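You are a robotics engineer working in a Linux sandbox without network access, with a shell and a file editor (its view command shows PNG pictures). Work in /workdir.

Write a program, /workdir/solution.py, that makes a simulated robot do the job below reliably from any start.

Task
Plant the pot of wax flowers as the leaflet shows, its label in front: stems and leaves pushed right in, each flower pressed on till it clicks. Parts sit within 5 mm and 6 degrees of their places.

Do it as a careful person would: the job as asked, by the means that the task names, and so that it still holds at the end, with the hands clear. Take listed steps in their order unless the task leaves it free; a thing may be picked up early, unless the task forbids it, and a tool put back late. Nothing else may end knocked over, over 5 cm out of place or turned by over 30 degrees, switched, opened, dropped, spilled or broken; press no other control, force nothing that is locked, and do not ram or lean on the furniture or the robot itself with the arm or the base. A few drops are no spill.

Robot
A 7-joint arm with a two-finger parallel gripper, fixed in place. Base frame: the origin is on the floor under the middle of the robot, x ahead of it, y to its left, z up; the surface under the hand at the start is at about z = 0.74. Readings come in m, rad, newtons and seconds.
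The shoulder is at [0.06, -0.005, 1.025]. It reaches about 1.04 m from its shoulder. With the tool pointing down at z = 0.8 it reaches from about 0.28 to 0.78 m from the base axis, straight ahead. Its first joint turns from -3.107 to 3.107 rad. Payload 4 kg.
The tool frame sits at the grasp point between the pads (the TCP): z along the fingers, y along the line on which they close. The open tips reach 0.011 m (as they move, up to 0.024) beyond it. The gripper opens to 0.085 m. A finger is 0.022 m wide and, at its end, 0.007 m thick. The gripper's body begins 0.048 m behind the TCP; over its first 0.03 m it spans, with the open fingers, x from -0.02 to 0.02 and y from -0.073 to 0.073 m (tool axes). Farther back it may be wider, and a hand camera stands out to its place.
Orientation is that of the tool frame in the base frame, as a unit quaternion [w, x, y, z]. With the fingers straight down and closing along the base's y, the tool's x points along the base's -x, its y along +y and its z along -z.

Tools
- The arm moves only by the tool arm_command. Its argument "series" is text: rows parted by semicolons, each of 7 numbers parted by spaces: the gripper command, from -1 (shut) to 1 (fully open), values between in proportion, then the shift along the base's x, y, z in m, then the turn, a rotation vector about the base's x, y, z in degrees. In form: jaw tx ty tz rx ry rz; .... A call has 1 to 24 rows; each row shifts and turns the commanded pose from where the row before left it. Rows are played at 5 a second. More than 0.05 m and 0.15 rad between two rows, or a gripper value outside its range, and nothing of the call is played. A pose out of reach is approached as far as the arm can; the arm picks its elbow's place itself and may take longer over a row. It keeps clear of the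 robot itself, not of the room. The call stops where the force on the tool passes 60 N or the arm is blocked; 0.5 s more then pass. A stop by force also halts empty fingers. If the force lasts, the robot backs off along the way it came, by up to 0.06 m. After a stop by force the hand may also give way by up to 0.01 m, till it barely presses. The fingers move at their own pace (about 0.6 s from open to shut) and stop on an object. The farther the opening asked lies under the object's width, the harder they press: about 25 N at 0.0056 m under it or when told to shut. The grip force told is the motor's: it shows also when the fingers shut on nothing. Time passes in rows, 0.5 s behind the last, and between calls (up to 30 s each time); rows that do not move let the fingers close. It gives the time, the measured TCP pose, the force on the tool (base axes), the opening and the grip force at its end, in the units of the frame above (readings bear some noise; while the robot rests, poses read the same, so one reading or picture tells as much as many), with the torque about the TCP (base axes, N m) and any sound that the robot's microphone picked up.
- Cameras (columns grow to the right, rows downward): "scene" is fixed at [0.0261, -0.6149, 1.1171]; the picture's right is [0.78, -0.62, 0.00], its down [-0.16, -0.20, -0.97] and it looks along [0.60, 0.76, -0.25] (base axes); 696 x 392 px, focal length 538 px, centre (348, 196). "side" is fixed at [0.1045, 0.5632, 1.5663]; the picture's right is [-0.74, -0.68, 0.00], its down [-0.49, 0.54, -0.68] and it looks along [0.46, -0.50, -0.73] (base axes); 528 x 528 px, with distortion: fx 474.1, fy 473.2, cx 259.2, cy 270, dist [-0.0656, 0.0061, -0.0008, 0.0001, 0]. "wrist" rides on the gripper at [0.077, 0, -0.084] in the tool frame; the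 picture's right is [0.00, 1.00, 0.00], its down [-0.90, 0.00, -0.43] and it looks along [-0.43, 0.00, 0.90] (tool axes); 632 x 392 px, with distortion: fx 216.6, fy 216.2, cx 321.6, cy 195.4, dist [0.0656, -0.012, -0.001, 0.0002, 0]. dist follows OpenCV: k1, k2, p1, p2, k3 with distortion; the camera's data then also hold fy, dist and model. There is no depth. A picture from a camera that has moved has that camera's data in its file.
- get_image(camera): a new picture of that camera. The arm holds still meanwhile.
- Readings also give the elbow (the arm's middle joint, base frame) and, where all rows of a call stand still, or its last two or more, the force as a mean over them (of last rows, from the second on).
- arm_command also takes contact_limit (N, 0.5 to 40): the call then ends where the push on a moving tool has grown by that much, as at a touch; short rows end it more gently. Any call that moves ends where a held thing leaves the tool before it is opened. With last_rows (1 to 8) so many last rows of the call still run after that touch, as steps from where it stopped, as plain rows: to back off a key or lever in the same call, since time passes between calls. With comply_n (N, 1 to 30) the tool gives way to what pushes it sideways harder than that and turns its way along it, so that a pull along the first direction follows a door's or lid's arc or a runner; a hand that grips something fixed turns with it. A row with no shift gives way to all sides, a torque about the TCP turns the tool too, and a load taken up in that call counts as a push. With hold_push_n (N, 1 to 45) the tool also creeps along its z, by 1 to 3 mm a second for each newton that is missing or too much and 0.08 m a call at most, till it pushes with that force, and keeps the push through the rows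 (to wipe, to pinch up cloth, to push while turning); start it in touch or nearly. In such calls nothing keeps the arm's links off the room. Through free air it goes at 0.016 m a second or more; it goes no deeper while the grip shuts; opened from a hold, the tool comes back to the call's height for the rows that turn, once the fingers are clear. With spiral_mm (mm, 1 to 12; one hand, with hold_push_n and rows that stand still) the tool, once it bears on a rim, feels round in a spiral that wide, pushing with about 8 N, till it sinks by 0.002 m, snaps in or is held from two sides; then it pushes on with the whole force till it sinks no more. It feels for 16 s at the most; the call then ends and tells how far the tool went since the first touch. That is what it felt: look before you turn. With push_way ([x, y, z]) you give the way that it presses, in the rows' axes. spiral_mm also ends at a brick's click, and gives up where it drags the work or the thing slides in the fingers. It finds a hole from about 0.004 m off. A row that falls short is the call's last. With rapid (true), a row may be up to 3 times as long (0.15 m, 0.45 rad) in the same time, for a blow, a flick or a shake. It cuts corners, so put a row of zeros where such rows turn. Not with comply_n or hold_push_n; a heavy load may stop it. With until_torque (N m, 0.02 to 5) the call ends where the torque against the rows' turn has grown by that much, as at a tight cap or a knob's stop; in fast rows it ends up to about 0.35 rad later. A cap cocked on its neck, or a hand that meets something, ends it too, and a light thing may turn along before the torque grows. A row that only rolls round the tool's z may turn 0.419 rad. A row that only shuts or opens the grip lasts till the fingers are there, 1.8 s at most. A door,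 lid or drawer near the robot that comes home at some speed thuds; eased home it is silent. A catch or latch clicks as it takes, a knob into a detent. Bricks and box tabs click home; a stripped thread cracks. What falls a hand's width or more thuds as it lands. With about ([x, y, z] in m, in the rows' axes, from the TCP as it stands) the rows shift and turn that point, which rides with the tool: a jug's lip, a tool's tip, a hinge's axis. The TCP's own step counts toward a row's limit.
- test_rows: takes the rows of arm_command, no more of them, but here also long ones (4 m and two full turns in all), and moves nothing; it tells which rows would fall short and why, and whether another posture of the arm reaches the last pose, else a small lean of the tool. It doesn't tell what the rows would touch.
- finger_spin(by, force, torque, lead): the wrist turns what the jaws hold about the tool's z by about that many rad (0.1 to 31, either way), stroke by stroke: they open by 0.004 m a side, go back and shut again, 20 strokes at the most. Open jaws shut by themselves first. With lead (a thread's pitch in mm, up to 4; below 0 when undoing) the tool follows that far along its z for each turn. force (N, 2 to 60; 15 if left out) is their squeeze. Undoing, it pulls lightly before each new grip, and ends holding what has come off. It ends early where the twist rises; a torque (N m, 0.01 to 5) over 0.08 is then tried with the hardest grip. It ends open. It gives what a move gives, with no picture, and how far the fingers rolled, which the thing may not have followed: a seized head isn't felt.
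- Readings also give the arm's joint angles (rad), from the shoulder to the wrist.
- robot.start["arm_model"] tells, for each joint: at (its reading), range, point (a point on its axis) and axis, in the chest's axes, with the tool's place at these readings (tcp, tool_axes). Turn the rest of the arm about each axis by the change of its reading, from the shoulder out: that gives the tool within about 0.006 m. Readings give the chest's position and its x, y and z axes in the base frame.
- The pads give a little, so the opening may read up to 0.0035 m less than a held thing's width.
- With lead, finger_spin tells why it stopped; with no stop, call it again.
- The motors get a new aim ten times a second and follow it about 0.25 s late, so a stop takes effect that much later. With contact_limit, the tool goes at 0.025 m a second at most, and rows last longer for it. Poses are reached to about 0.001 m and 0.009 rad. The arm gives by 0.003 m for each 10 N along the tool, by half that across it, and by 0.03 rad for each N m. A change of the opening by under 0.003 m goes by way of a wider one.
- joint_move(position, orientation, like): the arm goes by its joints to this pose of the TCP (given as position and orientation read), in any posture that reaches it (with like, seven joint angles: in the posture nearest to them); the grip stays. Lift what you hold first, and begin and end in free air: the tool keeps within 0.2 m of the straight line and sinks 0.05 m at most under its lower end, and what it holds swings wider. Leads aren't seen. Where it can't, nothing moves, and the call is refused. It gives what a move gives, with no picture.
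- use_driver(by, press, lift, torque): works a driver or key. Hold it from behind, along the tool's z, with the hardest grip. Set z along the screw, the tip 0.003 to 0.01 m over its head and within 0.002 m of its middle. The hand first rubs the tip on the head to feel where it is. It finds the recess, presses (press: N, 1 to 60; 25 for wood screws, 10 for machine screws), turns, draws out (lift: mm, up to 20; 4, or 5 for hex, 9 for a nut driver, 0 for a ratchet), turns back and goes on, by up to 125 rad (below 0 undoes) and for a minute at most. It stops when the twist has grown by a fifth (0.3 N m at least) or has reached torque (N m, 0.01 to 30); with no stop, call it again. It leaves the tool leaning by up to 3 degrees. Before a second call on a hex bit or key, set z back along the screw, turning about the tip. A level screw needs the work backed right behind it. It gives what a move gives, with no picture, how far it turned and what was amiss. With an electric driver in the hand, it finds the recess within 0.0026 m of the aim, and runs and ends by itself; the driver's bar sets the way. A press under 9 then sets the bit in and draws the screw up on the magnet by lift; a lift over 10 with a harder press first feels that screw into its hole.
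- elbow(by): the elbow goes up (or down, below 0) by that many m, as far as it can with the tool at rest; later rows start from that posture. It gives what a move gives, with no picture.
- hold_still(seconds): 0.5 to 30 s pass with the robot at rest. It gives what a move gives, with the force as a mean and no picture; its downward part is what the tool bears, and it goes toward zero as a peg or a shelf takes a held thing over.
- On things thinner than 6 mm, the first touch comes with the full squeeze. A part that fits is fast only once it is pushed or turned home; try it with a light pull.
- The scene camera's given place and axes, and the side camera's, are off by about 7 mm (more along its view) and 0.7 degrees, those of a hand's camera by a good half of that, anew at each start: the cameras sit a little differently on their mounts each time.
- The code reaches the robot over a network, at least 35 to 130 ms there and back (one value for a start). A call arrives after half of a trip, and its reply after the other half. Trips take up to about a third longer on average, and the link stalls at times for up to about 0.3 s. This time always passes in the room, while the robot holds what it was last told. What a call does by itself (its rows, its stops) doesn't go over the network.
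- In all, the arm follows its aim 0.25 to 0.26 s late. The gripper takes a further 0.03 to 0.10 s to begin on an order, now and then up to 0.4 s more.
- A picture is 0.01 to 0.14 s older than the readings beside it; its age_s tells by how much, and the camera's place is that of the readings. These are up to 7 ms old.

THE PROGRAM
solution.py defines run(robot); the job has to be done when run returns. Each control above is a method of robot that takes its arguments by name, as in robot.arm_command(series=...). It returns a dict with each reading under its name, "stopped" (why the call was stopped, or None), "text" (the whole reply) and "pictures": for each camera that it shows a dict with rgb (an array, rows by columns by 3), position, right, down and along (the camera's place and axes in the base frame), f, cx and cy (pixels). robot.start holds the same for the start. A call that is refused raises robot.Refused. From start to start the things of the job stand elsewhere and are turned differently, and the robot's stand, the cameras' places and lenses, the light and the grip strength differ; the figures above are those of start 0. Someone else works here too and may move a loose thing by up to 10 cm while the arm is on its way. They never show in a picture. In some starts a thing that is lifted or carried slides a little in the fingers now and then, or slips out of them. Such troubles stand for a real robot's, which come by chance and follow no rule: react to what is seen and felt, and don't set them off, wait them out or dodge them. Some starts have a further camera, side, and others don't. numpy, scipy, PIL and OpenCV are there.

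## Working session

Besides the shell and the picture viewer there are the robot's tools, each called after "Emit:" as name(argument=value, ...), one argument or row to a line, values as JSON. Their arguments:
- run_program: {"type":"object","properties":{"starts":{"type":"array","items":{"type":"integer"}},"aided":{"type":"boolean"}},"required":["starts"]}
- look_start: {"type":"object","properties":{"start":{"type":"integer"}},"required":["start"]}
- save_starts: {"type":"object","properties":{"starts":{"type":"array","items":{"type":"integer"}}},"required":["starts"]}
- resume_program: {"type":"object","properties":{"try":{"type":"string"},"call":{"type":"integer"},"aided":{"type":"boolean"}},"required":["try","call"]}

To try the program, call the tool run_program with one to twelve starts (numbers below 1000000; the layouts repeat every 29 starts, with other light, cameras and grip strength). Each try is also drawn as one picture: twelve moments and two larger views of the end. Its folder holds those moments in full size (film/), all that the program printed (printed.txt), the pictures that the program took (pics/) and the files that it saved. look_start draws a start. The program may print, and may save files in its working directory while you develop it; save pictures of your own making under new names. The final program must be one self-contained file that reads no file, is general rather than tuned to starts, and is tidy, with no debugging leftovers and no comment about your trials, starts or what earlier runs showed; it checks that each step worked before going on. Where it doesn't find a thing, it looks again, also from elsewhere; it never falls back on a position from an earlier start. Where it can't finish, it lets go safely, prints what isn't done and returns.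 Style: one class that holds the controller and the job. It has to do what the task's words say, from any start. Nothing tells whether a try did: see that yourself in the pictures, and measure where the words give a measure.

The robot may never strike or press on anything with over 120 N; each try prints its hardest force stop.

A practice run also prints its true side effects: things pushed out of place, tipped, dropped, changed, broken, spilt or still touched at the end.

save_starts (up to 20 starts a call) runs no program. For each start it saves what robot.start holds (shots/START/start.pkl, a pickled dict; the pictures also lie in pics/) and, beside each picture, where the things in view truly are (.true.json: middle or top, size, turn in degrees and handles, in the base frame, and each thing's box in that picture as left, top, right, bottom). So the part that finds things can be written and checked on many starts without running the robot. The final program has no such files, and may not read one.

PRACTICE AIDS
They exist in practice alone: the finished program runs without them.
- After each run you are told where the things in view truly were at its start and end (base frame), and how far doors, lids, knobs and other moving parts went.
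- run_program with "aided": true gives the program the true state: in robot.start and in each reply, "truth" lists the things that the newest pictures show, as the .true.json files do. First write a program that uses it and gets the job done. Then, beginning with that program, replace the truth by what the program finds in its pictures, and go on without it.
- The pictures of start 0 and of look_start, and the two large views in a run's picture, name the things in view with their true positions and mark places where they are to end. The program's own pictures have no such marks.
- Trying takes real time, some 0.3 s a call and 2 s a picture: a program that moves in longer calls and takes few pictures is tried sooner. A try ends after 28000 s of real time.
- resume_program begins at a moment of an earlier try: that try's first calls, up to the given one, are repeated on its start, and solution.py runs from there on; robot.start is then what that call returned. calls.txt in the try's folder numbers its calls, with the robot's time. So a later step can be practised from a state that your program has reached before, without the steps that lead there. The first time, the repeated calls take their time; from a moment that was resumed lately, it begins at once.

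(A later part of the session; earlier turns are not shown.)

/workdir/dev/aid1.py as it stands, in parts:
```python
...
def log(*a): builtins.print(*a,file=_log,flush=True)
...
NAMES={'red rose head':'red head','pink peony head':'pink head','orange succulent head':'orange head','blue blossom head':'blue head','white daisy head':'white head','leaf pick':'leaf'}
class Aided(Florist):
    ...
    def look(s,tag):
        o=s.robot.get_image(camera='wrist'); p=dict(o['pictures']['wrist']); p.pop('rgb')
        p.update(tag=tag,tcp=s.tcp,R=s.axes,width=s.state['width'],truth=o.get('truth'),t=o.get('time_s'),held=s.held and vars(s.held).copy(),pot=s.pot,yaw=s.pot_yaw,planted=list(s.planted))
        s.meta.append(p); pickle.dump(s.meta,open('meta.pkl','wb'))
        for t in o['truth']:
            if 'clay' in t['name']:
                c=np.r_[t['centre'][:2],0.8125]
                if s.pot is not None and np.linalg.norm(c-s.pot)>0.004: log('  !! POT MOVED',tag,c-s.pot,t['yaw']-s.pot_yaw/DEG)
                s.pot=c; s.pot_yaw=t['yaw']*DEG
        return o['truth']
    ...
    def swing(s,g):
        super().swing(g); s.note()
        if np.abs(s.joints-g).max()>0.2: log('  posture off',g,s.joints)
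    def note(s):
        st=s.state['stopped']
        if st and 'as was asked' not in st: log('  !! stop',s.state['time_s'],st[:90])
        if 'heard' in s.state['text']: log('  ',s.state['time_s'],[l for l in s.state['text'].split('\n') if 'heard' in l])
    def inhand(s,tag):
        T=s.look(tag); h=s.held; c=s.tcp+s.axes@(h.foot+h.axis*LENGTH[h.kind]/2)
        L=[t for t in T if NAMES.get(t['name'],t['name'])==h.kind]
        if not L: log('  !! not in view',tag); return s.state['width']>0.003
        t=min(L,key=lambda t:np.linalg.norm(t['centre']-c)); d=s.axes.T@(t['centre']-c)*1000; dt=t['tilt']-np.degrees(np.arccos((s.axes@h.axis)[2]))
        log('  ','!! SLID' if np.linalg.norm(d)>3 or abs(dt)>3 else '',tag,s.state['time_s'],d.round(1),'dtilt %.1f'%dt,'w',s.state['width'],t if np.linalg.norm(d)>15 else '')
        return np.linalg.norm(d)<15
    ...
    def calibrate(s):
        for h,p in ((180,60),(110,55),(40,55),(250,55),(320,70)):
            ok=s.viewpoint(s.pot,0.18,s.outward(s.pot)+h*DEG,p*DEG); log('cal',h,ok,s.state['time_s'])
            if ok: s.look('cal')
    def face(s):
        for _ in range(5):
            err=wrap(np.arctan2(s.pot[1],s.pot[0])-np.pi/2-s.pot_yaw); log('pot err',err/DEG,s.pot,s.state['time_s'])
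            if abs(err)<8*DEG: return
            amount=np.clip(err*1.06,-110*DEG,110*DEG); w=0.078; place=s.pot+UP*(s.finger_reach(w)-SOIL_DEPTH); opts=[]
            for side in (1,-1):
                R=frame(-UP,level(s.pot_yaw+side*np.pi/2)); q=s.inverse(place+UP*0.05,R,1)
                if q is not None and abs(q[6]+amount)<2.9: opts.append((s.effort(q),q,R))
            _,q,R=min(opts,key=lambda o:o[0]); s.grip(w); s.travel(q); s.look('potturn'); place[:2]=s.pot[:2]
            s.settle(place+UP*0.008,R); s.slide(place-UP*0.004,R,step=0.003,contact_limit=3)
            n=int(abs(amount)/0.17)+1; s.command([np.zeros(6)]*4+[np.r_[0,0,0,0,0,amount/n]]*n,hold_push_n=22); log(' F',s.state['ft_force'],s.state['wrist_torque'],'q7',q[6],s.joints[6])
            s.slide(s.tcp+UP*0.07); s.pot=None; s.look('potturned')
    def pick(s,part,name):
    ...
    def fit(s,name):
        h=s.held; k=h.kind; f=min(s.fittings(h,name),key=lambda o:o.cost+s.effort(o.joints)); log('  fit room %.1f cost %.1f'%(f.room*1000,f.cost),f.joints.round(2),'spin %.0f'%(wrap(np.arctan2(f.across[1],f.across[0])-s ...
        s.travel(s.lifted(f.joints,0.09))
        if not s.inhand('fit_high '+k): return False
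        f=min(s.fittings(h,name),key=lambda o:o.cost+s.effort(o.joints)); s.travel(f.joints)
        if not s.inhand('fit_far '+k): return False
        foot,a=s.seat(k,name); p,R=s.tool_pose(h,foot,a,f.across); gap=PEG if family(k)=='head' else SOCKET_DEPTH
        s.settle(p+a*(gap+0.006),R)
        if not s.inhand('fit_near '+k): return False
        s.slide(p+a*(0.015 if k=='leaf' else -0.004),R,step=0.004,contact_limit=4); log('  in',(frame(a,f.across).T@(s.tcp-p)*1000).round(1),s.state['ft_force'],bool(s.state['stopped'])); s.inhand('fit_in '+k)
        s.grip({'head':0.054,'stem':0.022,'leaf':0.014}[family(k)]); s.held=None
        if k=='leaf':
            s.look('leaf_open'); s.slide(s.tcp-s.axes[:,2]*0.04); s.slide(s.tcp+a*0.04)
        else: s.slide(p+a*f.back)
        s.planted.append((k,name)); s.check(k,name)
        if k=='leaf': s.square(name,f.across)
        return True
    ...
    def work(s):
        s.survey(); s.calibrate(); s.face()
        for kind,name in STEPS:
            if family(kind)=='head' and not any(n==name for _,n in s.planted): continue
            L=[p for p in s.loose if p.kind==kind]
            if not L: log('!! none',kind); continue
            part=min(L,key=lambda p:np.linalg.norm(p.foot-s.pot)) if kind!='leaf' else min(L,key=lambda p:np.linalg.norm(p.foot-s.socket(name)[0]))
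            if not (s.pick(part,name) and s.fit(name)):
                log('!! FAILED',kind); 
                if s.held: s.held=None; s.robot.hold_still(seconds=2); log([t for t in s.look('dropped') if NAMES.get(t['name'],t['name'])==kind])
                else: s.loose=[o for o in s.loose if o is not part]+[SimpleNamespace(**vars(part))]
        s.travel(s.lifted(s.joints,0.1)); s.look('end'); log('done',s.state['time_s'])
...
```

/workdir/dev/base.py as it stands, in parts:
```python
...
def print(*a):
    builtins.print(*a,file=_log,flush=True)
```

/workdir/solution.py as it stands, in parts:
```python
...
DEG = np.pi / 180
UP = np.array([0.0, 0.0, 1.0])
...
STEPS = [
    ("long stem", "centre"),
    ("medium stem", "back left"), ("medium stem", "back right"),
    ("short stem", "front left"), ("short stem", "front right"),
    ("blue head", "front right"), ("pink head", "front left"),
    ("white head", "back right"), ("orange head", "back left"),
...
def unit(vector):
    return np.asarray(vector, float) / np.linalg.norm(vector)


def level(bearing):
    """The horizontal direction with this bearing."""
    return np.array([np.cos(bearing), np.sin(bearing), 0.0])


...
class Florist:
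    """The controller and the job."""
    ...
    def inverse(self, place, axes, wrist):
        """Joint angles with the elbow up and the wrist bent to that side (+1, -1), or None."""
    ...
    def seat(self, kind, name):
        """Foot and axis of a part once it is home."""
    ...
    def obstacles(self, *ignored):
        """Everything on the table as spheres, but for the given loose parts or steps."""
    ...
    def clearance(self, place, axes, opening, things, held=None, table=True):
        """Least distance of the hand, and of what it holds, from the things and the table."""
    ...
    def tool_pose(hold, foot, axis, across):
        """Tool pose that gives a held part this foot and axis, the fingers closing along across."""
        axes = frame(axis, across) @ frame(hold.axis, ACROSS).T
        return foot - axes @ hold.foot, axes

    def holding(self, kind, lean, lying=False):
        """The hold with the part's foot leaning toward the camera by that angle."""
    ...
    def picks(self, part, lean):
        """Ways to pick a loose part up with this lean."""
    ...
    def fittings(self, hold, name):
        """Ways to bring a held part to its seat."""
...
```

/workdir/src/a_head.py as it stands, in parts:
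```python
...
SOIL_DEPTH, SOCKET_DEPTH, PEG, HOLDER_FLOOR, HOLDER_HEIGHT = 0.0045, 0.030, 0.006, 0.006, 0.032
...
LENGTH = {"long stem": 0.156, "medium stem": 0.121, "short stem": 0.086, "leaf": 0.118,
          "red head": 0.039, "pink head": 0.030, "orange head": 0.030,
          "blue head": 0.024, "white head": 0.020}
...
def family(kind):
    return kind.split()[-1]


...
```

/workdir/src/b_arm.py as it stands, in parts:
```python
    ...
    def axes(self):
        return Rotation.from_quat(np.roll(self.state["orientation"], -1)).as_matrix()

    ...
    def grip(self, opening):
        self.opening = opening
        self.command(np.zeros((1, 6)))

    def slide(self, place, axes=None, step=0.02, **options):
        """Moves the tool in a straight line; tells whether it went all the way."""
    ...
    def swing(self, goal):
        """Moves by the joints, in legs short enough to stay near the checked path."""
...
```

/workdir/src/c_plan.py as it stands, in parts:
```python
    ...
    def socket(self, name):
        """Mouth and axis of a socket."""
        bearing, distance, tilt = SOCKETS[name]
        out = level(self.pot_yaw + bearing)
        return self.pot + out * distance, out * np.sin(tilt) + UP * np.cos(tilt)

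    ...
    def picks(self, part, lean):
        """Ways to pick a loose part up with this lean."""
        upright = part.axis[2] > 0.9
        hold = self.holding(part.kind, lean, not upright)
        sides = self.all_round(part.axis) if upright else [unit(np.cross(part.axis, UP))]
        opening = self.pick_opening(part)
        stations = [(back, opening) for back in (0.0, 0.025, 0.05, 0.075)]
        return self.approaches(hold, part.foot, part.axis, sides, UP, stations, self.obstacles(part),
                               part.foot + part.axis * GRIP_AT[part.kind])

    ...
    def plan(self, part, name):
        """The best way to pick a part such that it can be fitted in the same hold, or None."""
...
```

View /workdir/pics/a.png

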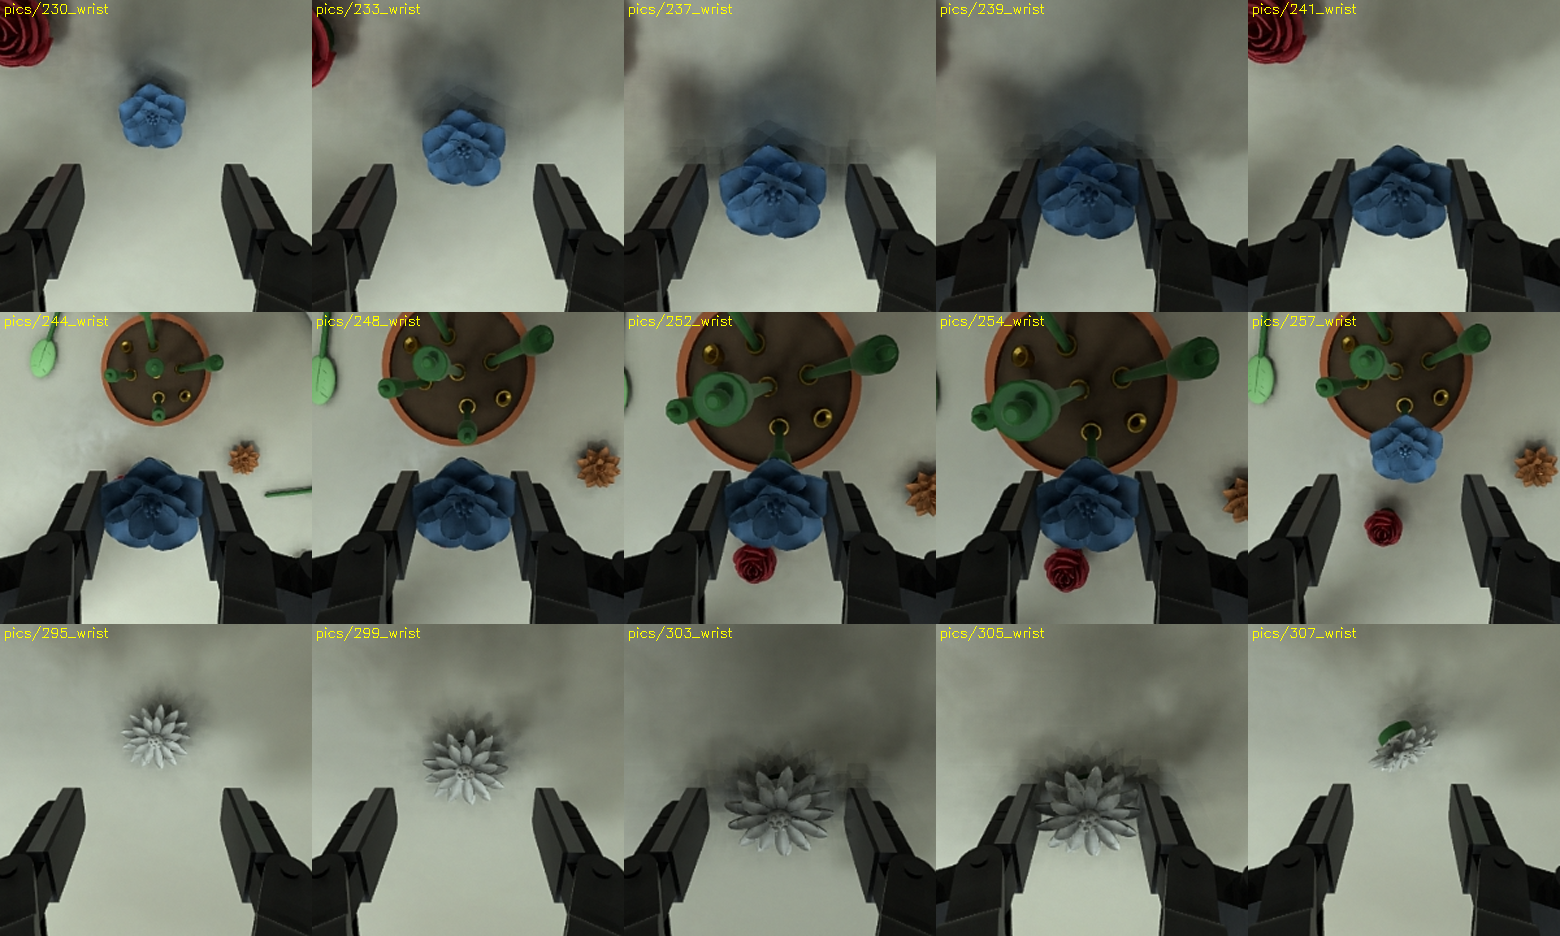

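```bash
cd /workdir; cat > dev/t2.py <<'EOF'
import pickle,os
os.chdir('/tmp'); exec(open('/workdir/solution.py').read())
d=pickle.load(open('/workdir/shots/0/start.pkl','rb')); f=Florist(SimpleNamespace(start=d))
f.pot=np.array([0.586,0.156,0.8125]); f.pot_yaw=-76*DEG; f.planted=STEPS[:10]
for name in ('left','right'):
  for lean in (35,45):
    h=f.holding('leaf',lean*DEG,True); foot,a=f.seat('leaf',name); T=f.obstacles(); fr=level(f.pot_yaw-np.pi/2); o=np.cross(a,fr); o*=-np.sign(o[2])
    for ps in range(30,121,10):
        u=fr*np.cos(ps*DEG)+o*np.sin(ps*DEG); ac=np.cross(a,u); p,R=f.tool_pose(h,foot,a,ac); assert R[:,2]@u<0
        print(name,lean,ps,[round(1000*f.clearance(p+a*b,R,0.014,T,table=False),1) for b in (.015,.03,.045,.075)],[None if q is None else q.round(2) for q in (f.inverse(p+a*.015,R,w) for w in (1,-1))])
    break
  print(len(f.fittings(h,name)))
p=SimpleNamespace(kind='leaf', foot=np.array([0.5566, 0.3066, 0.743 ]), axis=np.array([-0.8746, -0.4848, -0.    ]))
print([(o.room,o.joints) for o in f.picks(p,45*DEG)])
h=f.holding('leaf',45*DEG,True); P,R=f.tool_pose(h,p.foot,p.axis,unit(np.cross(p.axis,UP))); print([f.inverse(P+UP*b,R,w) for w in (1,-1) for b in (0,.075)],f.clearance(P,R,.02,f.obstacles(),table=False))
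EOF
python dev/t2.py | sed 's/np.float64//g; s/array//g'
```

```text
Traceback (most recent call last):
  File "/workdir/dev/t2.py", line 9, in <module>
    u=fr*np.cos(ps*DEG)+o*np.sin(ps*DEG); ac=np.cross(a,u); p,R=f.tool_pose(h,foot,a,ac); assert R[:,2]@u<0
                                                                                                 ^^^^^^^^^^
AssertionError
```

```bash
cd /workdir; sed -i 's/ac=np.cross(a,u)/ac=np.cross(u,a)/' dev/t2.py; python dev/t2.py | sed 's/np.float64//g; s/array//g'
```

```text
left 35 30 [(5.3), (6.0), (8.6), (26.9)] [([0.89, 0.81, 0.  , 1.76, 1.19, 1.  , 1.18]), ([ 0.89,  0.81,  0.  ,  1.76, -1.95, -1.  , -1.96])]
left 35 40 [(8.0), (6.8), (12.0), (29.2)] [([0.91, 0.87, 0.  , 1.65, 1.11, 1.12, 1.11]), ([ 0.91,  0.87,  0.  ,  1.65, -2.03, -1.12, -2.03])]
left 35 50 [(10.3), (7.3), (14.3), (31.6)] [([0.91, 0.94, 0.  , 1.52, 1.03, 1.24, 1.04]), ([ 0.91,  0.94,  0.  ,  1.52, -2.11, -1.24, -2.1 ])]
left 35 60 [(12.8), (8.9), (15.2), (33.8)] [([0.91, 1.01, 0.  , 1.38, 0.96, 1.36, 0.98]), ([ 0.91,  1.01,  0.  ,  1.38, -2.18, -1.36, -2.16])]
left 35 70 [(15.3), (11.4), (15.8), (31.7)] [([0.89, 1.07, 0.  , 1.23, 0.91, 1.48, 0.92]), ([ 0.89,  1.07,  0.  ,  1.23, -2.24, -1.48, -2.22])]
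left 35 80 [(17.6), (13.7), (17.1), (29.3)] [([0.87, 1.14, 0.  , 1.07, 0.85, 1.61, 0.86]), ([ 0.87,  1.14,  0.  ,  1.07, -2.29, -1.61, -2.28])]
left 35 90 [(20.1), (15.7), (18.8), (27.1)] [([0.84, 1.21, 0.  , 0.9 , 0.81, 1.73, 0.8 ]), ([ 0.84,  1.21,  0.  ,  0.9 , -2.33, -1.73, -2.34])]
left 35 100 [(23.0), (18.1), (20.9), (25.4)] [([0.81, 1.29, 0.  , 0.7 , 0.77, 1.87, 0.75]), ([ 0.81,  1.29,  0.  ,  0.7 , -2.37, -1.87, -2.4 ])]
left 35 110 [(24.1), (20.6), (23.1), (24.2)] [None, None]
left 35 120 [(18.5), (16.6), (23.2), (22.7)] [None, None]
16
right 35 30 [(4.9), (4.9), (9.7), (30.2)] [([-0.32,  0.77,  0.  ,  1.86, -1.3 ,  0.94, -1.13]), ([-0.32,  0.77,  0.  ,  1.86,  1.84, -0.94,  2.01])]
right 35 40 [(6.1), (6.2), (13.0), (32.1)] [([-0.34,  0.83,  0.  ,  1.75, -1.2 ,  1.05, -1.06]), ([-0.34,  0.83,  0.  ,  1.75,  1.94, -1.05,  2.08])]
right 35 50 [(7.9), (7.3), (14.8), (34.3)] [([-0.35,  0.9 ,  0.  ,  1.63, -1.11,  1.17, -1.  ]), ([-0.35,  0.9 ,  0.  ,  1.63,  2.03, -1.17,  2.14])]
right 35 60 [(10.0), (8.5), (16.1), (33.8)] [([-0.35,  0.96,  0.  ,  1.5 , -1.03,  1.28, -0.94]), ([-0.35,  0.96,  0.  ,  1.5 ,  2.11, -1.28,  2.2 ])]
right 35 70 [(12.4), (10.8), (17.1), (32.0)] [([-0.34,  1.02,  0.  ,  1.36, -0.96,  1.4 , -0.88]), ([-0.34,  1.02,  0.  ,  1.36,  2.18, -1.4 ,  2.26])]
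right 35 80 [(15.1), (12.3), (18.1), (29.7)] [([-0.32,  1.09,  0.  ,  1.21, -0.9 ,  1.52, -0.83]), ([-0.32,  1.09,  0.  ,  1.21,  2.25, -1.52,  2.32])]
right 35 90 [(18.1), (14.2), (19.6), (27.6)] [([-0.29,  1.15,  0.  ,  1.05, -0.84,  1.63, -0.77]), ([-0.29,  1.15,  0.  ,  1.05,  2.3 , -1.63,  2.37])]
right 35 100 [(20.7), (16.5), (21.5), (25.9)] [([-0.26,  1.22,  0.  ,  0.88, -0.79,  1.75, -0.71]), ([-0.26,  1.22,  0.  ,  0.88,  2.35, -1.75,  2.43])]
right 35 110 [(22.4), (19.1), (21.7), (24.7)] [([-0.23,  1.29,  0.  ,  0.7 , -0.75,  1.88, -0.65]), ([-0.23,  1.29,  0.  ,  0.7 ,  2.39, -1.88,  2.49])]
right 35 120 [(15.6), (17.2), (19.6), (24.1)] [None, None]
20
[]
[None, None, None, None] -0.3048850240512772
```

```bash
cd /workdir; sed -i 's/\[unit(np.cross(part.axis, UP))\]/[unit(np.cross(UP, part.axis))]/' src/c_plan.py; python - <<'EOF'
s=open('dev/aid1.py').read()
s=s.replace("s.slide(s.tcp+UP*0.07); s.pot=None;","s.grip(0.085); g=s.tcp+UP*0.07; s.slide(g) or s.slide(g); s.pot=None;")
s=s.replace("foot,a=s.seat(k,name); p,R=s.tool_pose(h,foot,a,f.across); gap","""foot,a=s.seat(k,name)
        if family(k)=='head':
            st=[x for x,n in STEPS if n==name][0]; P=s.socket(name)[0]-a*0.015; c=min((np.array(t['centre']) for t in s.meta[-1]['truth'] if t['name']==st),key=lambda c:np.linalg.norm(np.cross(c-P,a)))
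            n=P+unit(c-P)*(LENGTH[st]-0.015-PEG); log('  top off',(n-foot)*1000); foot=n
        p,R=s.tool_pose(h,foot,a,f.across); gap""")
s=s.replace("        for t in o['truth']:\n","        if 'heard' in o['text']: log('   pic',[l for l in o['text'].split('\\n') if 'heard' in l])\n        for t in o['truth']:\n")
s=s.replace("super().swing(g); s.note()","try: super().swing(g)\n        finally: s.note()")
s=s.replace("((180,60),(110,55),(40,55),(250,55),(320,70))","((250,55),(180,60),(110,55),(40,60))")
s=s.replace("np.arccos((s.axes@h.axis)[2])","np.arccos(min(1,(s.axes@h.axis)[2]))")
s=s.replace("if not (s.pick(part,name) and s.fit(name)):","""try: ok=s.pick(part,name) and s.fit(name)
            except RuntimeError as e: ok=False; log('  !!',e)
            if not ok and s.plan(part,name) is not None and not s.held: pass
            if not ok:""")
s=s.replace("if s.held: s.held=None; s.robot.hold_still(seconds=2); log([t for t in s.look('dropped') if NAMES.get(t['name'],t['name'])==kind])","if s.held: s.held=None; s.robot.hold_still(seconds=2); log([t for t in s.look('dropped') if NAMES.get(t['name'],t['name'])==kind]); s.grip(0.06)")
s=s.replace("            if not ok and s.plan(part,name) is not None and not s.held: pass\n","")
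open('dev/aid1.py','w').write(s)
EOF
cat src/a_head.py src/b_arm.py src/c_plan.py dev/aid1.py > solution.py; python dev/t2.py | tail -2 | cut -c1-200
```

```text
[(np.float64(0.0225345237791561), array([ 0.5984,  0.6189,  0.    ,  2.3491, -0.1135, -0.6126,  0.0277]))]
[None, None, None, None] -0.3048850240512772
```

Emit:
run_program(
  starts=[1,2,6,10,18,24],
  aided=true,
)

```text
start 1: the program ran to its end; ended at 413 s after 397 calls; force stops 0; side effects: none; picture: runs/017_start1/film.png
truly, at the start (base frame, m): clay flower pot middle [0.496, 0.157, 0.777], turned -93.0 degrees; short stem middle [0.582, 0.345, 0.789], turned -90.0 degrees; short stem middle [0.582, 0.295, 0.789], turned -90.0 degrees; medium stem middle [0.638, 0.37, 0.806], turned -90.0 degrees; medium stem middle [0.638, 0.32, 0.806], turned -90.0 degrees; long stem middle [0.64, 0.421, 0.824], turned -90.0 degrees; leaf pick middle [0.46, 0.378, 0.745], turned -85.0 degrees; leaf pick middle [0.73, 0.244, 0.745], turned 143.0 degrees; pink peony head middle [0.706, 0.134, 0.755], turned 127.0 degrees; blue blossom head middle [0.399, -0.046, 0.752], turned -127.0 degrees; orange succulent head middle [0.692, -0.088, 0.755], turned -62.0 degrees; white daisy head middle [0.481, 0.005, 0.75], turned 12.0 degrees; red rose head middle [0.638, -0.179, 0.759], turned -68.0 degrees; stem holder middle [0.61, 0.345, 0.756], turned -90.0 degrees
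truly, at the end (base frame, m): clay flower pot middle [0.503, 0.155, 0.777], turned -78.0 degrees; short stem middle [0.485, 0.128, 0.824], turned -139.0 degrees; short stem middle [0.476, 0.172, 0.824], turned -52.0 degrees; medium stem middle [0.534, 0.135, 0.841], turned -52.0 degrees; medium stem middle [0.523, 0.186, 0.841], turned -91.0 degrees; long stem middle [0.503, 0.154, 0.86], turned -80.0 degrees; leaf pick middle [0.454, 0.252, 0.745], turned -150.0 degrees; leaf pick middle [0.73, 0.244, 0.745], turned 143.0 degrees; pink peony head middle [0.464, 0.18, 0.875], turned -142.0 degrees; blue blossom head middle [0.477, 0.116, 0.871], turned -136.0 degrees; orange succulent head middle [0.534, 0.207, 0.91], turned -53.0 degrees; white daisy head middle [0.548, 0.125, 0.903], turned 72.0 degrees; red rose head middle [0.504, 0.152, 0.951], turned 13.0 degrees; stem holder middle [0.61, 0.345, 0.756], turned -90.0 degrees

start 2: the program ran to its end; ended at 403 s after 335 calls; force stops 1, the hardest at 66 N; side effects: posy leaflet is still touched; picture: runs/017_start2/film.png
truly, at the start (base frame, m): clay flower pot middle [0.671, 0.154, 0.777], turned 6.0 degrees; short stem middle [0.513, 0.374, 0.789], turned -82.0 degrees; short stem middle [0.52, 0.324, 0.789], turned -82.0 degrees; medium stem middle [0.565, 0.407, 0.806], turned -82.0 degrees; medium stem middle [0.572, 0.357, 0.806], turned -82.0 degrees; long stem middle [0.559, 0.457, 0.824], turned -82.0 degrees; leaf pick middle [0.696, 0.353, 0.745], turned 68.0 degrees; leaf pick middle [0.494, 0.012, 0.745], turned -146.0 degrees; pink peony head middle [0.595, -0.004, 0.755], turned 98.0 degrees; blue blossom head middle [0.702, -0.272, 0.752], turned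 38.0 degrees; orange succulent head middle [0.591, -0.178, 0.755], turned 28.0 degrees; white daisy head middle [0.682, 0.032, 0.75], turned 106.0 degrees; red rose head middle [0.597, -0.083, 0.759], turned 139.0 degrees; flower pot leaflet middle [0.869, 0.11, 0.873], turned -90.0 degrees; stem holder middle [0.541, 0.378, 0.756], turned -82.0 degrees
truly, at the end (base frame, m): clay flower pot middle [0.679, 0.155, 0.777], turned -79.0 degrees; short stem middle [0.661, 0.128, 0.824], turned -173.0 degrees; short stem middle [0.653, 0.173, 0.824], turned -85.0 degrees; medium stem middle [0.709, 0.134, 0.841], turned -118.0 degrees; medium stem middle [0.608, 0.362, 0.745], turned -6.0 degrees; long stem middle [0.679, 0.157, 0.86], turned -129.0 degrees; leaf pick middle [0.696, 0.353, 0.745], turned 68.0 degrees; leaf pick middle [0.711, -0.066, 0.745], turned 99.0 degrees; pink peony head middle [0.641, 0.181, 0.875], turned 146.0 degrees; blue blossom head middle [0.654, 0.118, 0.872], turned 100.0 degrees; orange succulent head middle [0.591, -0.178, 0.755], turned 28.0 degrees; white daisy head middle [0.701, 0.112, 0.821], turned -36.0 degrees; red rose head middle [0.679, 0.159, 0.951], turned -141.0 degrees; flower pot leaflet middle [0.924, 0.107, 0.883], turned -90.0 degrees; dried moss pack middle [0.86, -0.33, 0.785], turned -95.0 degrees

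start 6: the program ran to its end; ended at 364 s after 363 calls; force stops 0; side effects: none; picture: runs/017_start6/film.png
truly, at the start (base frame, m): clay flower pot middle [0.59, -0.115, 0.777], turned 90.0 degrees; short stem middle [0.634, 0.122, 0.789], turned -74.0 degrees; short stem middle [0.647, 0.074, 0.789], turned -74.0 degrees; medium stem middle [0.68, 0.162, 0.806], turned -74.0 degrees; medium stem middle [0.694, 0.114, 0.806], turned -74.0 degrees; long stem middle [0.668, 0.211, 0.824], turned -74.0 degrees; leaf pick middle [0.804, 0.19, 0.745], turned 96.0 degrees; leaf pick middle [0.694, -0.044, 0.745], turned -53.0 degrees; pink peony head middle [0.46, -0.198, 0.755], turned 11.0 degrees; blue blossom head middle [0.505, -0.328, 0.752], turned -135.0 degrees; orange succulent head middle [0.54, -0.238, 0.755], turned -167.0 degrees; white daisy head middle [0.697, -0.383, 0.75], turned -151.0 degrees; red rose head middle [0.458, -0.092, 0.759], turned -170.0 degrees; stem holder middle [0.66, 0.13, 0.756], turned -74.0 degrees
truly, at the end (base frame, m): clay flower pot middle [0.604, -0.126, 0.777], turned -106.0 degrees; short stem middle [0.575, -0.142, 0.824], turned -179.0 degrees; short stem middle [0.588, -0.098, 0.824], turned -56.0 degrees; medium stem middle [0.621, -0.158, 0.841], turned -64.0 degrees; medium stem middle [0.636, -0.108, 0.841], turned -120.0 degrees; long stem middle [0.604, -0.126, 0.86], turned -124.0 degrees; leaf pick middle [0.804, 0.19, 0.745], turned 96.0 degrees; leaf pick middle [0.694, -0.044, 0.745], turned -53.0 degrees; pink peony head middle [0.58, -0.085, 0.875], turned 61.0 degrees; blue blossom head middle [0.563, -0.149, 0.871], turned -114.0 degrees; orange succulent head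 middle [0.653, -0.099, 0.908], turned -145.0 degrees; white daisy head middle [0.63, -0.174, 0.903], turned -153.0 degrees; red rose head middle [0.604, -0.126, 0.951], turned -130.0 degrees; flower pot leaflet middle [0.869, -0.09, 0.873], turned -90.0 degrees; stem holder middle [0.66, 0.13, 0.756], turned -74.0 degrees

start 10: the program ran to its end; ended at 440 s after 386 calls; force stops 0; side effects: none; picture: runs/017_start10/film.png
truly, at the start (base frame, m): clay flower pot middle [0.706, 0.124, 0.777], turned 14.0 degrees; short stem middle [0.566, 0.355, 0.789], turned -67.0 degrees; short stem middle [0.585, 0.309, 0.789], turned -67.0 degrees; medium stem middle [0.608, 0.4, 0.806], turned -67.0 degrees; medium stem middle [0.627, 0.354, 0.806], turned -67.0 degrees; long stem middle [0.59, 0.447, 0.824], turned -67.0 degrees; leaf pick middle [0.68, 0.279, 0.745], turned 134.0 degrees; leaf pick middle [0.519, 0.062, 0.745], turned 89.0 degrees; pink peony head middle [0.547, -0.297, 0.755], turned 68.0 degrees; blue blossom head middle [0.803, -0.237, 0.752], turned -56.0 degrees; orange succulent head middle [0.756, -0.096, 0.755], turned 177.0 degrees; white daisy head middle [0.722, -0.013, 0.75], turned -146.0 degrees; red rose head middle [0.671, -0.164, 0.759], turned -28.0 degrees
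truly, at the end (base frame, m): clay flower pot middle [0.715, 0.128, 0.777], turned -82.0 degrees; short stem middle [0.695, 0.102, 0.824], turned -35.0 degrees; short stem middle [0.689, 0.147, 0.824], turned -59.0 degrees; medium stem middle [0.744, 0.106, 0.841], turned -97.0 degrees; medium stem middle [0.737, 0.157, 0.841], turned -107.0 degrees; long stem middle [0.717, 0.127, 0.86], turned -98.0 degrees; leaf pick middle [0.68, 0.279, 0.745], turned 134.0 degrees; leaf pick middle [0.519, 0.062, 0.745], turned 89.0 degrees; pink peony head middle [0.677, 0.155, 0.875], turned 115.0 degrees; blue blossom head middle [0.687, 0.091, 0.873], turned 19.0 degrees; orange succulent head middle [0.749, 0.172, 0.908], turned 166.0 degrees; white daisy head middle [0.819, 0.079, 0.75], turned -95.0 degrees; red rose head middle [0.72, 0.126, 0.951], turned -9.0 degrees; flower pot leaflet middle [0.969, 0.11, 0.873], turned -90.0 degrees

start 18: the program ran to its end; ended at 487 s after 443 calls; force stops 0; side effects: none; picture: runs/017_start18/film.png
truly, at the start (base frame, m): clay flower pot middle [0.643, -0.188, 0.777], turned -178.0 degrees; short stem middle [0.632, -0.005, 0.789], turned -90.0 degrees; short stem middle [0.632, -0.055, 0.789], turned -90.0 degrees; medium stem middle [0.688, 0.02, 0.806], turned -90.0 degrees; medium stem middle [0.688, -0.03, 0.806], turned -90.0 degrees; long stem middle [0.69, 0.071, 0.824], turned -90.0 degrees; leaf pick middle [0.632, 0.145, 0.745], turned -85.0 degrees; leaf pick middle [0.528, -0.097, 0.745], turned 177.0 degrees; pink peony head middle [0.511, -0.31, 0.755], turned -33.0 degrees; blue blossom head middle [0.533, -0.425, 0.752], turned -50.0 degrees; orange succulent head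 middle [0.698, -0.611, 0.755], turned -74.0 degrees; white daisy head middle [0.515, -0.526, 0.75], turned -86.0 degrees; red rose head middle [0.639, -0.312, 0.759], turned -84.0 degrees; stem holder middle [0.66, -0.005, 0.756], turned -90.0 degrees
truly, at the end (base frame, m): clay flower pot middle [0.649, -0.194, 0.777], turned -109.0 degrees; short stem middle [0.62, -0.207, 0.824], turned -160.0 degrees; short stem middle [0.636, -0.165, 0.824], turned -82.0 degrees; medium stem middle [0.665, -0.227, 0.841], turned -122.0 degrees; medium stem middle [0.683, -0.178, 0.841], turned -140.0 degrees; long stem middle [0.65, -0.196, 0.86], turned -124.0 degrees; leaf pick middle [0.717, 0.107, 0.745], turned -120.0 degrees; leaf pick middle [0.635, -0.074, 0.777], turned -154.0 degrees; pink peony head middle [0.629, -0.151, 0.875], turned 26.0 degrees; blue blossom head middle [0.609, -0.214, 0.872], turned -24.0 degrees; orange succulent head middle [0.701, -0.169, 0.908], turned 27.0 degrees; white daisy head middle [0.673, -0.243, 0.903], turned -26.0 degrees; red rose head middle [0.651, -0.198, 0.951], turned -64.0 degrees; flower pot leaflet middle [0.858, -0.24, 0.873], turned -86.0 degrees

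start 24: the program ran to its end; ended at 395 s after 363 calls; force stops 0; side effects: none; picture: runs/017_start24/film.png
truly, at the start (base frame, m): clay flower pot middle [0.353, -0.556, 0.777], turned 51.0 degrees; short stem middle [0.514, -0.38, 0.789], turned -135.0 degrees; short stem middle [0.479, -0.415, 0.789], turned -135.0 degrees; medium stem middle [0.571, -0.402, 0.806], turned -135.0 degrees; medium stem middle [0.536, -0.437, 0.806], turned -135.0 degrees; long stem middle [0.609, -0.367, 0.824], turned -135.0 degrees; leaf pick middle [0.356, -0.328, 0.745], turned -6.0 degrees; leaf pick middle [0.582, -0.496, 0.745], turned -41.0 degrees; pink peony head middle [0.028, -0.769, 0.755], turned 127.0 degrees; blue blossom head middle [0.12, -0.5, 0.752], turned 138.0 degrees; orange succulent head middle [0.206, -0.46, 0.755], turned -31.0 degrees; white daisy head middle [0.222, -0.821, 0.75], turned -38.0 degrees; red rose head middle [0.105, -0.665, 0.759], turned -97.0 degrees
truly, at the end (base frame, m): clay flower pot middle [0.36, -0.571, 0.777], turned -154.0 degrees; short stem middle [0.329, -0.56, 0.824], turned -116.0 degrees; short stem middle [0.371, -0.541, 0.824], turned -116.0 degrees; medium stem middle [0.348, -0.606, 0.841], turned -166.0 degrees; medium stem middle [0.395, -0.583, 0.841], turned 175.0 degrees; long stem middle [0.359, -0.573, 0.86], turned 174.0 degrees; leaf pick middle [0.356, -0.328, 0.745], turned -6.0 degrees; leaf pick middle [0.582, -0.496, 0.745], turned -41.0 degrees; pink peony head middle [0.397, -0.446, 0.754], turned -155.0 degrees; blue blossom head middle [0.316, -0.555, 0.871], turned 147.0 degrees; orange succulent head middle [0.413, -0.589, 0.908], turned -52.0 degrees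; white daisy head middle [0.342, -0.622, 0.903], turned -47.0 degrees; red rose head middle [0.358, -0.576, 0.951], turned -66.0 degrees; flower pot leaflet middle [0.551, -0.737, 0.873], turned -133.0 degrees; stem holder middle [0.534, -0.4, 0.756], turned -135.0 degrees
```

```bash
cd /workdir; for d in runs/017*; do echo == $d; grep '!!\|Error\|pot err\|done\|posture\|scene aim' $d/log.txt | cut -c1-150; done
```

```text
== runs/017_start1
scene aim [0.5603 0.5278 0.74  ] 46.54519589185304 pot 19.819353426110936
pot err 20.564259324487633 [0.496  0.157  0.8125] 34.9
pot err 5.1267389325218025 [0.503  0.155  0.8125] 48.9
   !! SLID fit_near leaf 387.8 [ 1.8 -0.1 -2.5] dtilt -0.7 w 0.0059 
  !! no plan namespace(kind='leaf', foot=array([0.6945, 0.1969, 0.743 ]), axis=array([ 0.6018,  0.7986, -0.    ]), tilt=90)
!! FAILED leaf
done 412.9
== runs/017_start10
scene aim [ 0.8304 -0.1489  0.74  ] -10.946406708021847 pot 10.860516118796586
pot err -94.03832354997274 [0.706  0.124  0.8125] 37.2
pot err 2.1496310931034968 [0.715  0.128  0.8125] 57.3
  posture off [-0.0944  0.5077  0.      1.4042  2.5641 -0.9289  1.1074] [-0.679  1.239 -1.902  1.384  1.29   1.354  3.056]
  posture off [-0.0944  0.5077  0.      1.4042  2.5641 -0.9289  1.1074] [-0.675  1.244 -1.915  1.375  1.292  1.368  3.061]
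  posture off [-0.0665  0.4555  0.      1.3862  2.6408 -0.9264  0.8449] [-0.721  0.951 -1.574  1.365  0.946  1.11   3.014]
  posture off [-0.0665  0.577   0.      1.5992  2.4518 -0.6474  1.1093] [-0.731  1.044 -1.388  1.574  1.07   0.831  2.925]
   !! SLID fit_far blue head 256.8 [ 0.1  1.6 -1.5] dtilt 5.0 w 0.0437 
   !! SLID fit_near blue head 259.0 [ 0.1  1.  -1. ] dtilt 5.0 w 0.0437 
   !! SLID fit_in blue head 261.2 [-0.1  2.2 -0.5] dtilt 4.8 w 0.0437 
  posture off [0.227  0.8495 0.     0.5348 0.2222 1.5816 2.2689] [ 0.522  0.995  1.388  0.578  2.208 -1.71  -0.531]
  posture off [0.227  0.8495 0.     0.5348 0.2222 1.5816 2.2689] [ 0.508  1.025  1.497  0.55   2.096 -1.761 -0.515]
  posture off [0.1919 0.8699 0.     0.7825 0.1606 1.2487 2.4128] [ 0.557  1.08   1.332  0.796  2.124 -1.468 -0.274]
  posture off [0.1919 0.8699 0.     0.7825 0.1606 1.2487 2.4128] [ 0.557  1.084  1.349  0.805  2.105 -1.475 -0.26 ]
   !! SLID fit_far white head 362.9 [-0.6  2.  -3.1] dtilt 15.8 w 0.0423 
   !! SLID fit_near white head 366.2 [-0.8  1.7 -3.8] dtilt 15.5 w 0.0423 
   !! SLID fit_in white head 368.2 [-0.6  1.2 -3.3] dtilt 15.9 w 0.0423 
   !! SLID fit_high red head 427.1 [-0.6 -0.8 -1.4] dtilt 3.9 w 0.0394 
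   !! SLID fit_far red head 428.7 [-0.6 -0.7 -1.3] dtilt 3.8 w 0.0394 
   !! SLID fit_near red head 431.7 [-1.2 -0.5 -1.1] dtilt 3.9 w 0.0394 
   !! SLID fit_in red head 433.8 [-1.  -0.5 -0.8] dtilt 3.8 w 0.0394 
  !! no plan namespace(kind='leaf', foot=array([0.6376, 0.238 , 0.743 ]), axis=array([ 0.7193,  0.6947, -0.    ]), tilt=90)
!! FAILED leaf
  !! no plan namespace(kind='leaf', foot=array([0.6376, 0.238 , 0.743 ]), axis=array([ 0.7193,  0.6947, -0.    ]), tilt=90)
!! FAILED leaf
done 440.1
== runs/017_start18
scene aim [ 0.5945 -0.0281  0.74  ] -2.977925158404158 pot -17.849110721518375
pot err 71.7021637246939 [ 0.643  -0.188   0.8125] 39.8
pot err 2.357468198926311 [ 0.649  -0.194   0.8125] 54.8
  !! stop 470.9 the held thing left the tool; the commanded pose is now the measured one
   !! SLID fit_high leaf 481.2 [133.7  77.3 255.1] dtilt 64.8 w 0.0 {'name': 'leaf pick', 'centre': [0.635, -0.074, 0.777], 'size': [0.032, 0.01, 0.11
!! FAILED leaf
done 487.0
== runs/017_start2
scene aim [ 0.7465 -0.1379  0.74  ] -11.355783453883664 pot 14.157553209791168
pot err -83.07400087529405 [0.671  0.154  0.8125] 40.1
pot err 1.8589619496898881 [0.679  0.155  0.8125] 61.2
  !! the arm was stopped on its way
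!! FAILED medium stem
  !! the arm was stopped on its way
!! FAILED white head
  !! no plan namespace(kind='leaf', foot=array([0.6413, 0.3751, 0.743 ]), axis=array([ 0.9272, -0.3746, -0.    ]), tilt=90)
!! FAILED leaf
  posture off [-0.3414  1.1141  0.      0.5173 -1.0732  1.8991 -1.4298] [-0.532  1.381 -1.744  0.492 -2.656 -1.758  1.288]
  !! stop 397.8 the force on the tool passed its limit at 66 N (the readings are from after the stop); the
  !! the arm was stopped on its way
!! FAILED leaf
    s.travel(s.lifted(s.joints,0.1)); s.look('end'); log('done',s.state['time_s'])
    raise RuntimeError("no free way was found")
RuntimeError: no free way was found
== runs/017_start24
scene aim [ 0.1637 -0.7527  0.74  ] -82.16747526219014 pot -62.22405188285792
pot err 161.41114083786152 [ 0.353  -0.556   0.8125] 35.3
pot err 55.59020020085328 [ 0.358  -0.56    0.8125] 51.5
pot err 6.230318372806279 [ 0.36   -0.571   0.8125] 67.5
  !! no plan namespace(kind='leaf', foot=array([ 0.6207, -0.4515,  0.743 ]), axis=array([-0.6561, -0.7547, -0.    ]), tilt=90)
!! FAILED leaf
  !! no plan namespace(kind='leaf', foot=array([ 0.3622, -0.2693,  0.743 ]), axis=array([-0.1045, -0.9945, -0.    ]), tilt=90)
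!! FAILED leaf
done 395.0
== runs/017_start6
scene aim [ 1.147  -0.9062  0.74  ] -39.81544099240361 pot -12.240091393504677
pot err 168.97046877601952 [ 0.59   -0.115   0.8125] 37.0
pot err 60.87537017716981 [ 0.595  -0.117   0.8125] 52.7
pot err 4.2165594672448545 [ 0.604  -0.126   0.8125] 67.1
  !! no plan namespace(kind='leaf', foot=array([ 0.7411, -0.0085,  0.743 ]), axis=array([-0.7986, -0.6018, -0.    ]), tilt=90)
!! FAILED leaf
  !! no plan namespace(kind='leaf', foot=array([ 0.7411, -0.0085,  0.743 ]), axis=array([-0.7986, -0.6018, -0.    ]), tilt=90)
!! FAILED leaf
done 363.7
```

```bash
cd /workdir; for s in 1 18; do echo == $s; sed -n '/^leaf/,$p' runs/017_start$s/log.txt | cut -c1-150; done; echo; grep -h '  in \|top off\|snap\|thud\|placed\|head [bfc].* t ' runs/017_start{10,24}/log.txt | sed -n '/head/,$p' | cut -c1-110 | grep -v 'top off' | head -60
```

```text
== 1
leaf left t 345.4 cpu 0.2 lean 40 room 19.3 cost 0.0 [ 1.16  0.75  0.    2.06 -1.38 -0.76  0.43]
  touch [-0.1857  0.2849  1.1821]
    gripped leaf 365.6 [ 1.5  0.5 -1.2] dtilt 0.2 w 0.0059 
    lifted leaf 367.5 [ 0.8  0.2 -1.3] dtilt 0.2 w 0.0059 
  fit room 13.4 cost 1.6 [1.04 1.02 0.   1.26 0.83 1.69 0.81] spin 106
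    fit_high leaf 380.4 [ 1.7  0.2 -2. ] dtilt -1.1 w 0.0059 
    fit_far leaf 384.9 [ 1.5  0.7 -2.2] dtilt -1.2 w 0.0059 
   !! SLID fit_near leaf 387.8 [ 1.8 -0.1 -2.5] dtilt -0.7 w 0.0059 
  in [-0.2  0.8 28.6] [-0.6, 0.3, -0.1] True
    fit_in leaf 389.3 [ 1.5  0.5 -2.2] dtilt -0.8 w 0.0059 
   391.7 ['heard: thud']
  placed [ 85.7  27.8 -63.5] tilt 90 yaw -72.0 392.9
  spin off 72.85676166189982
  square lean 10 room 8.017116178679746 10.380298033929433 [0.81 0.81 0.   1.08 0.4  1.68 0.27]
  down False
  pinch 0.0 [-0.4, 0.3, -0.1]
  placed [ 85.7  27.8 -63.5] tilt 90 yaw -72.0 403.6
  placed [ 85.7  27.8 -63.5] tilt 90 yaw -72.0 405.8
  push -18.29488835492737
  placed [ 85.7  27.8 -63.5] tilt 90 yaw -72.0 410.3
  !! no plan namespace(kind='leaf', foot=array([0.6945, 0.1969, 0.743 ]), axis=array([ 0.6018,  0.7986, -0.    ]), tilt=90)
!! FAILED leaf
done 412.9
== 18
leaf left t 367.3 cpu 0.2 lean 45 room 19.0 cost 0.0 [ 0.26  0.83  0.    1.68  0.84  1.12 -2.46]
  touch [-0.121  -0.5323  1.0003]
    gripped leaf 394.3 [ 1.3  0.3 -1.4] dtilt 0.1 w 0.006 
    lifted leaf 396.1 [ 0.5 -0.2 -1. ] dtilt 0.3 w 0.006 
  fit room 12.4 cost 2.0 [ 0.3   1.21  0.    0.89 -2.07 -1.68 -2.02] spin 109
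    fit_high leaf 413.0 [ 1.1  0.4 -0.8] dtilt 0.1 w 0.006 
    fit_far leaf 417.5 [ 1.2  0.  -1.2] dtilt -0.1 w 0.006 
    fit_near leaf 420.3 [ 0.5  0.6 -1.1] dtilt -0.2 w 0.006 
  in [-0.4  0.1 25.7] [-0.6, -0.1, -0.5] True
    fit_in leaf 422.1 [ 0.6  0.8 -2. ] dtilt 1.7 w 0.006 
  placed [24.  12.2 93.1] tilt 64 yaw 79.0 425.7
  spin off 68.96679843960605
  square lean 0 room 5.731568533553095 9.950773772405592 [ 0.05  1.    0.    0.61 -2.74 -1.69 -2.54]
   430.8 ['heard: thud']
  down False
  pinch 0.0001 [0.0, 0.3, -0.2]
  placed [ 75.6  52.3 -32.9] tilt 90 yaw -45.0 438.5
  placed [ 75.6  52.3 -32.9] tilt 90 yaw -45.0 440.7
  push -19.68115858929119
  placed [ 75.6  52.3 -32.9] tilt 90 yaw -45.0 445.3
leaf right t 445.3 cpu 0.2 lean 40 room 7.0 cost 1.7 [ 0.36  0.71  0.    2.19 -0.35 -0.65  0.1 ]
  touch [-0.4857 -0.6151  0.9821]
    gripped leaf 466.3 [ 1.5  0.2 -1.2] dtilt -0.0 w 0.0061 
    lifted leaf 468.0 [ 1.3 -0.1 -1.5] dtilt -0.0 w 0.0061 
  fit room 11.8 cost 1.8 [-0.93  1.16  0.    0.91 -1.    1.64 -1.12] spin -107
  !! stop 470.9 the held thing left the tool; the commanded pose is now the measured one
   470.9 ['heard: thud']
   !! SLID fit_high leaf 481.2 [133.7  77.3 255.1] dtilt 64.8 w 0.0 {'name': 'leaf pick', 'centre': [0.635, -0.074, 0.777], 'size': [0.032, 0.01, 0.11
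!! FAILED leaf
[{'name': 'leaf pick', 'centre': [0.717, 0.107, 0.745], 'size': [0.032, 0.01, 0.118], 'yaw': -120.0, 'tilt': 90, 'foot_top_z': [0.74, 0.75]}, {'name':
done 487.0

blue head front right t 211.9 cpu 0.3 lean 20 room 37.4 cost 0.0 [-0.23  1.13  0.    0.66  0.23  1.07  2.45]
  in [ 1.7 -1.5 -0.4] [-0.3, -0.1, 0.1] True
  placed [ 3.2 -0.1  1.2] tilt 16 yaw 101.0 263.6
pink head front left t 263.6 cpu 0.6 lean 0 room 47.5 cost 0.0 [-0.55  0.8   0.    1.32 -0.    1.02  1.8 ]
   294.5 ['heard: snap']
  in [ 0.7 -0.4 -0.9] [-0.3, -0.7, 1.1] True
  placed [ 2.1  0.7 -0.1] tilt 16 yaw 197.0 297.0
white head back right t 297.0 cpu 0.5 lean 30 room 16.0 cost 0.2 [-0.18  0.8   0.    1.5   2.44 -0.55  1.3 ]
  in [-0.1 -0.9 -2. ] [0.3, 0.6, 0.4] True
   369.4 ['heard: thud']
  placed [  97.2   23.5 -135.2] tilt 178 yaw -13.0 370.6
orange head back left t 370.6 cpu 0.4 lean 30 room 22.0 cost 0.0 [-0.36  1.08  0.    0.86 -0.56  1.19 -1.49]
   405.0 ['heard: snap']
  in [-1.4  1.4 -1.2] [0.3, -0.2, 2.1] False
  placed [ 3.1  0.1 -0.8] tilt 16 yaw 248.0 407.4
red head centre t 407.4 cpu 0.4 lean 10 room 49.2 cost 0.0 [-0.34  0.88  0.    1.16 -0.18  1.03 -1.98]
   433.8 ['heard: snap']
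  in [ 0.2 -1.1 -2. ] [0.5, -0.3, 0.2] True
  placed [ 2.7  4.7 -1. ] tilt 2 yaw 73.0 436.2
  in [-0.1  0.8 -0.7] [-0.4, -0.2, 3.9] False
  placed [ 0.9  1.8 -0.5] tilt 2 yaw 328.0 94.7
  in [-0.4  0.9 -0.7] [0.6, -0.3, 2.5] False
  placed [ 1.8  0.  -0.7] tilt 16 yaw 330.0 133.7
  in [ 0.3 -0.1 -1. ] [-0.3, -0.9, 0.9] True
  placed [ 1.8  0.  -0.7] tilt 16 yaw -12.0 166.6
  in [-0.4  0.3 -0.5] [1.1, 1.2, 0.1] True
  placed [ 1.6  0.6 -0.7] tilt 16 yaw 38.0 199.7
  in [-0.   0.7 -0.5] [-1.1, 0.6, 1.1] True
  placed [ 2.  -0.3 -0.7] tilt 16 yaw 39.0 232.2
blue head front right t 232.2 cpu 0.8 lean 0 room 27.1 cost 0.0 [-1.45  0.67  0.    1.59 -0.    0.88  0.44]
   256.7 ['heard: snap']
  in [-0.   0.2 -0.5] [-0.3, -0.1, 4.0] False
  placed [ 4.1 -0.8 -0.7] tilt 16 yaw 301.0 259.1
pink head front left t 259.1 cpu 0.4 lean 20 room 34.4 cost 0.0 [-1.52  1.12  0.    0.69  0.26  1.08  2.33]
  in [0.1 0.5 5.4] [0.6, -0.4, 0.9] True
   290.3 ['heard: thud']
  placed [113.4   5.7 -97. ] tilt 170 yaw -1.0 291.5
white head back right t 291.5 cpu 0.2 lean 30 room 34.9 cost 0.0 [-1.3   1.16  0.    0.69  0.27  0.83  2.59]
   318.6 ['heard: snap']
  in [-0.6 -1.  -0.5] [-0.3, 0.5, 0.8] True
  placed [ 3.4 -0.4 -0.9] tilt 16 yaw 107.0 321.0
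orange head back left t 321.0 cpu 0.5 lean 30 room 36.9 cost 0.0 [-1.59  0.72  0.    1.67 -0.63  0.98 -0.93]
   358.3 ['heard: snap']
  in [-1.3  0.5 -0.3] [-0.3, 0.4, 0.8] True
  placed [ 4.   0.2 -0.6] tilt 16 yaw 103.0 360.7
red head centre t 360.7 cpu 0.6 lean 10 room 49.2 cost 0.0 [-1.57  0.94  0.    1.02 -0.16  1.08 -2.17]
   389.1 ['heard: snap']
  in [-0.   1.  -0.6] [-0.1, 0.8, 0.7] True
  placed [ 4.   3.6 -1. ] tilt 2 yaw 88.0 391.4
```

```bash
cd /workdir; grep -B4 -A3 'was stopped' runs/017_start2/log.txt | cut -c1-150; grep -n -i 'refus' runs/017_start*/calls.txt runs/017_start*/printed.txt | head; sed -n 85,100p runs/017_start2/calls.txt | tr '\n' ';'
```

```text
medium stem back left t 92.6 cpu 0.5 lean 40 room 20.0 cost 0.0 [ 0.4   0.54  0.    1.76 -1.05  0.49 -1.59]
    gripped medium stem 105.7 [ 0.1  0.  -0.1] dtilt -0.1 w 0.0127 
    lifted medium stem 107.5 [-0.6 -0.9 -0.2] dtilt -0.1 w 0.0127 
  fit room 15.7 cost 0.2 [ 0.64  1.08  0.    0.6  -2.37 -1.6  -1.42] spin 121
  !! the arm was stopped on its way
!! FAILED medium stem
[{'name': 'medium stem', 'centre': [0.565, 0.407, 0.806], 'size': [0.013, 0.013, 0.121], 'yaw': -82.0, 'tilt': 0, 'foot_top_z': [0.746, 0.867]}, {'nam
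   118.1 ['heard: thud']
--
white head back right t 282.5 cpu 0.5 lean 20 room 36.3 cost 0.0 [-0.09  1.11  0.    0.71 -0.28  1.54 -0.88]
    gripped white head 299.7 [ 0.3  0.7 -0.2] dtilt 2.0 w 0.0467 
    lifted white head 301.6 [ 0.1  1.1 -0. ] dtilt 2.0 w 0.0467 
  fit room 30.3 cost 0.0 [0.2  0.93 0.   0.62 0.05 1.49 2.45] spin 141
  !! the arm was stopped on its way
!! FAILED white head
[{'name': 'white daisy head', 'centre': [0.7, 0.106, 1.029], 'size': [0.047, 0.047, 0.02], 'yaw': -27.0, 'tilt': 14, 'foot_top_z': [1.013, 1.044]}]
   314.9 ['heard: thud']
--
    lifted leaf 377.1 [ 1.  0. -2.] dtilt 0.2 w 0.0059 
  fit room 13.1 cost 1.8 [-0.34  1.25  0.    0.7  -1.    1.74 -1.15] spin -100
  posture off [-0.3414  1.1141  0.      0.5173 -1.0732  1.8991 -1.4298] [-0.532  1.381 -1.744  0.492 -2.656 -1.758  1.288]
  !! stop 397.8 the force on the tool passed its limit at 66 N (the readings are from after the stop); the
  !! the arm was stopped on its way
!! FAILED leaf
[{'name': 'leaf pick', 'centre': [0.696, 0.353, 0.745], 'size': [0.032, 0.01, 0.118], 'yaw': 68.0, 'tilt': 90, 'foot_top_z': [0.74, 0.75]}, {'name': '
Traceback (most recent call last):
85 116.8 s get_image;86 118.1 s arm_command;87 119.8 s arm_command;88 122.7 s joint_move;89 125.4 s joint_move;90 128.1 s joint_move;91 130.3 s joint_move;92 130.5 s get_image;93 131.6 s arm_command;94 132.4 s arm_command;95 133.3 s arm_command;96 133.4 s get_image;97 134.6 s arm_command;98 135.5 s arm_command;99 135.6 s get_image;100 136.7 s arm_command;
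```

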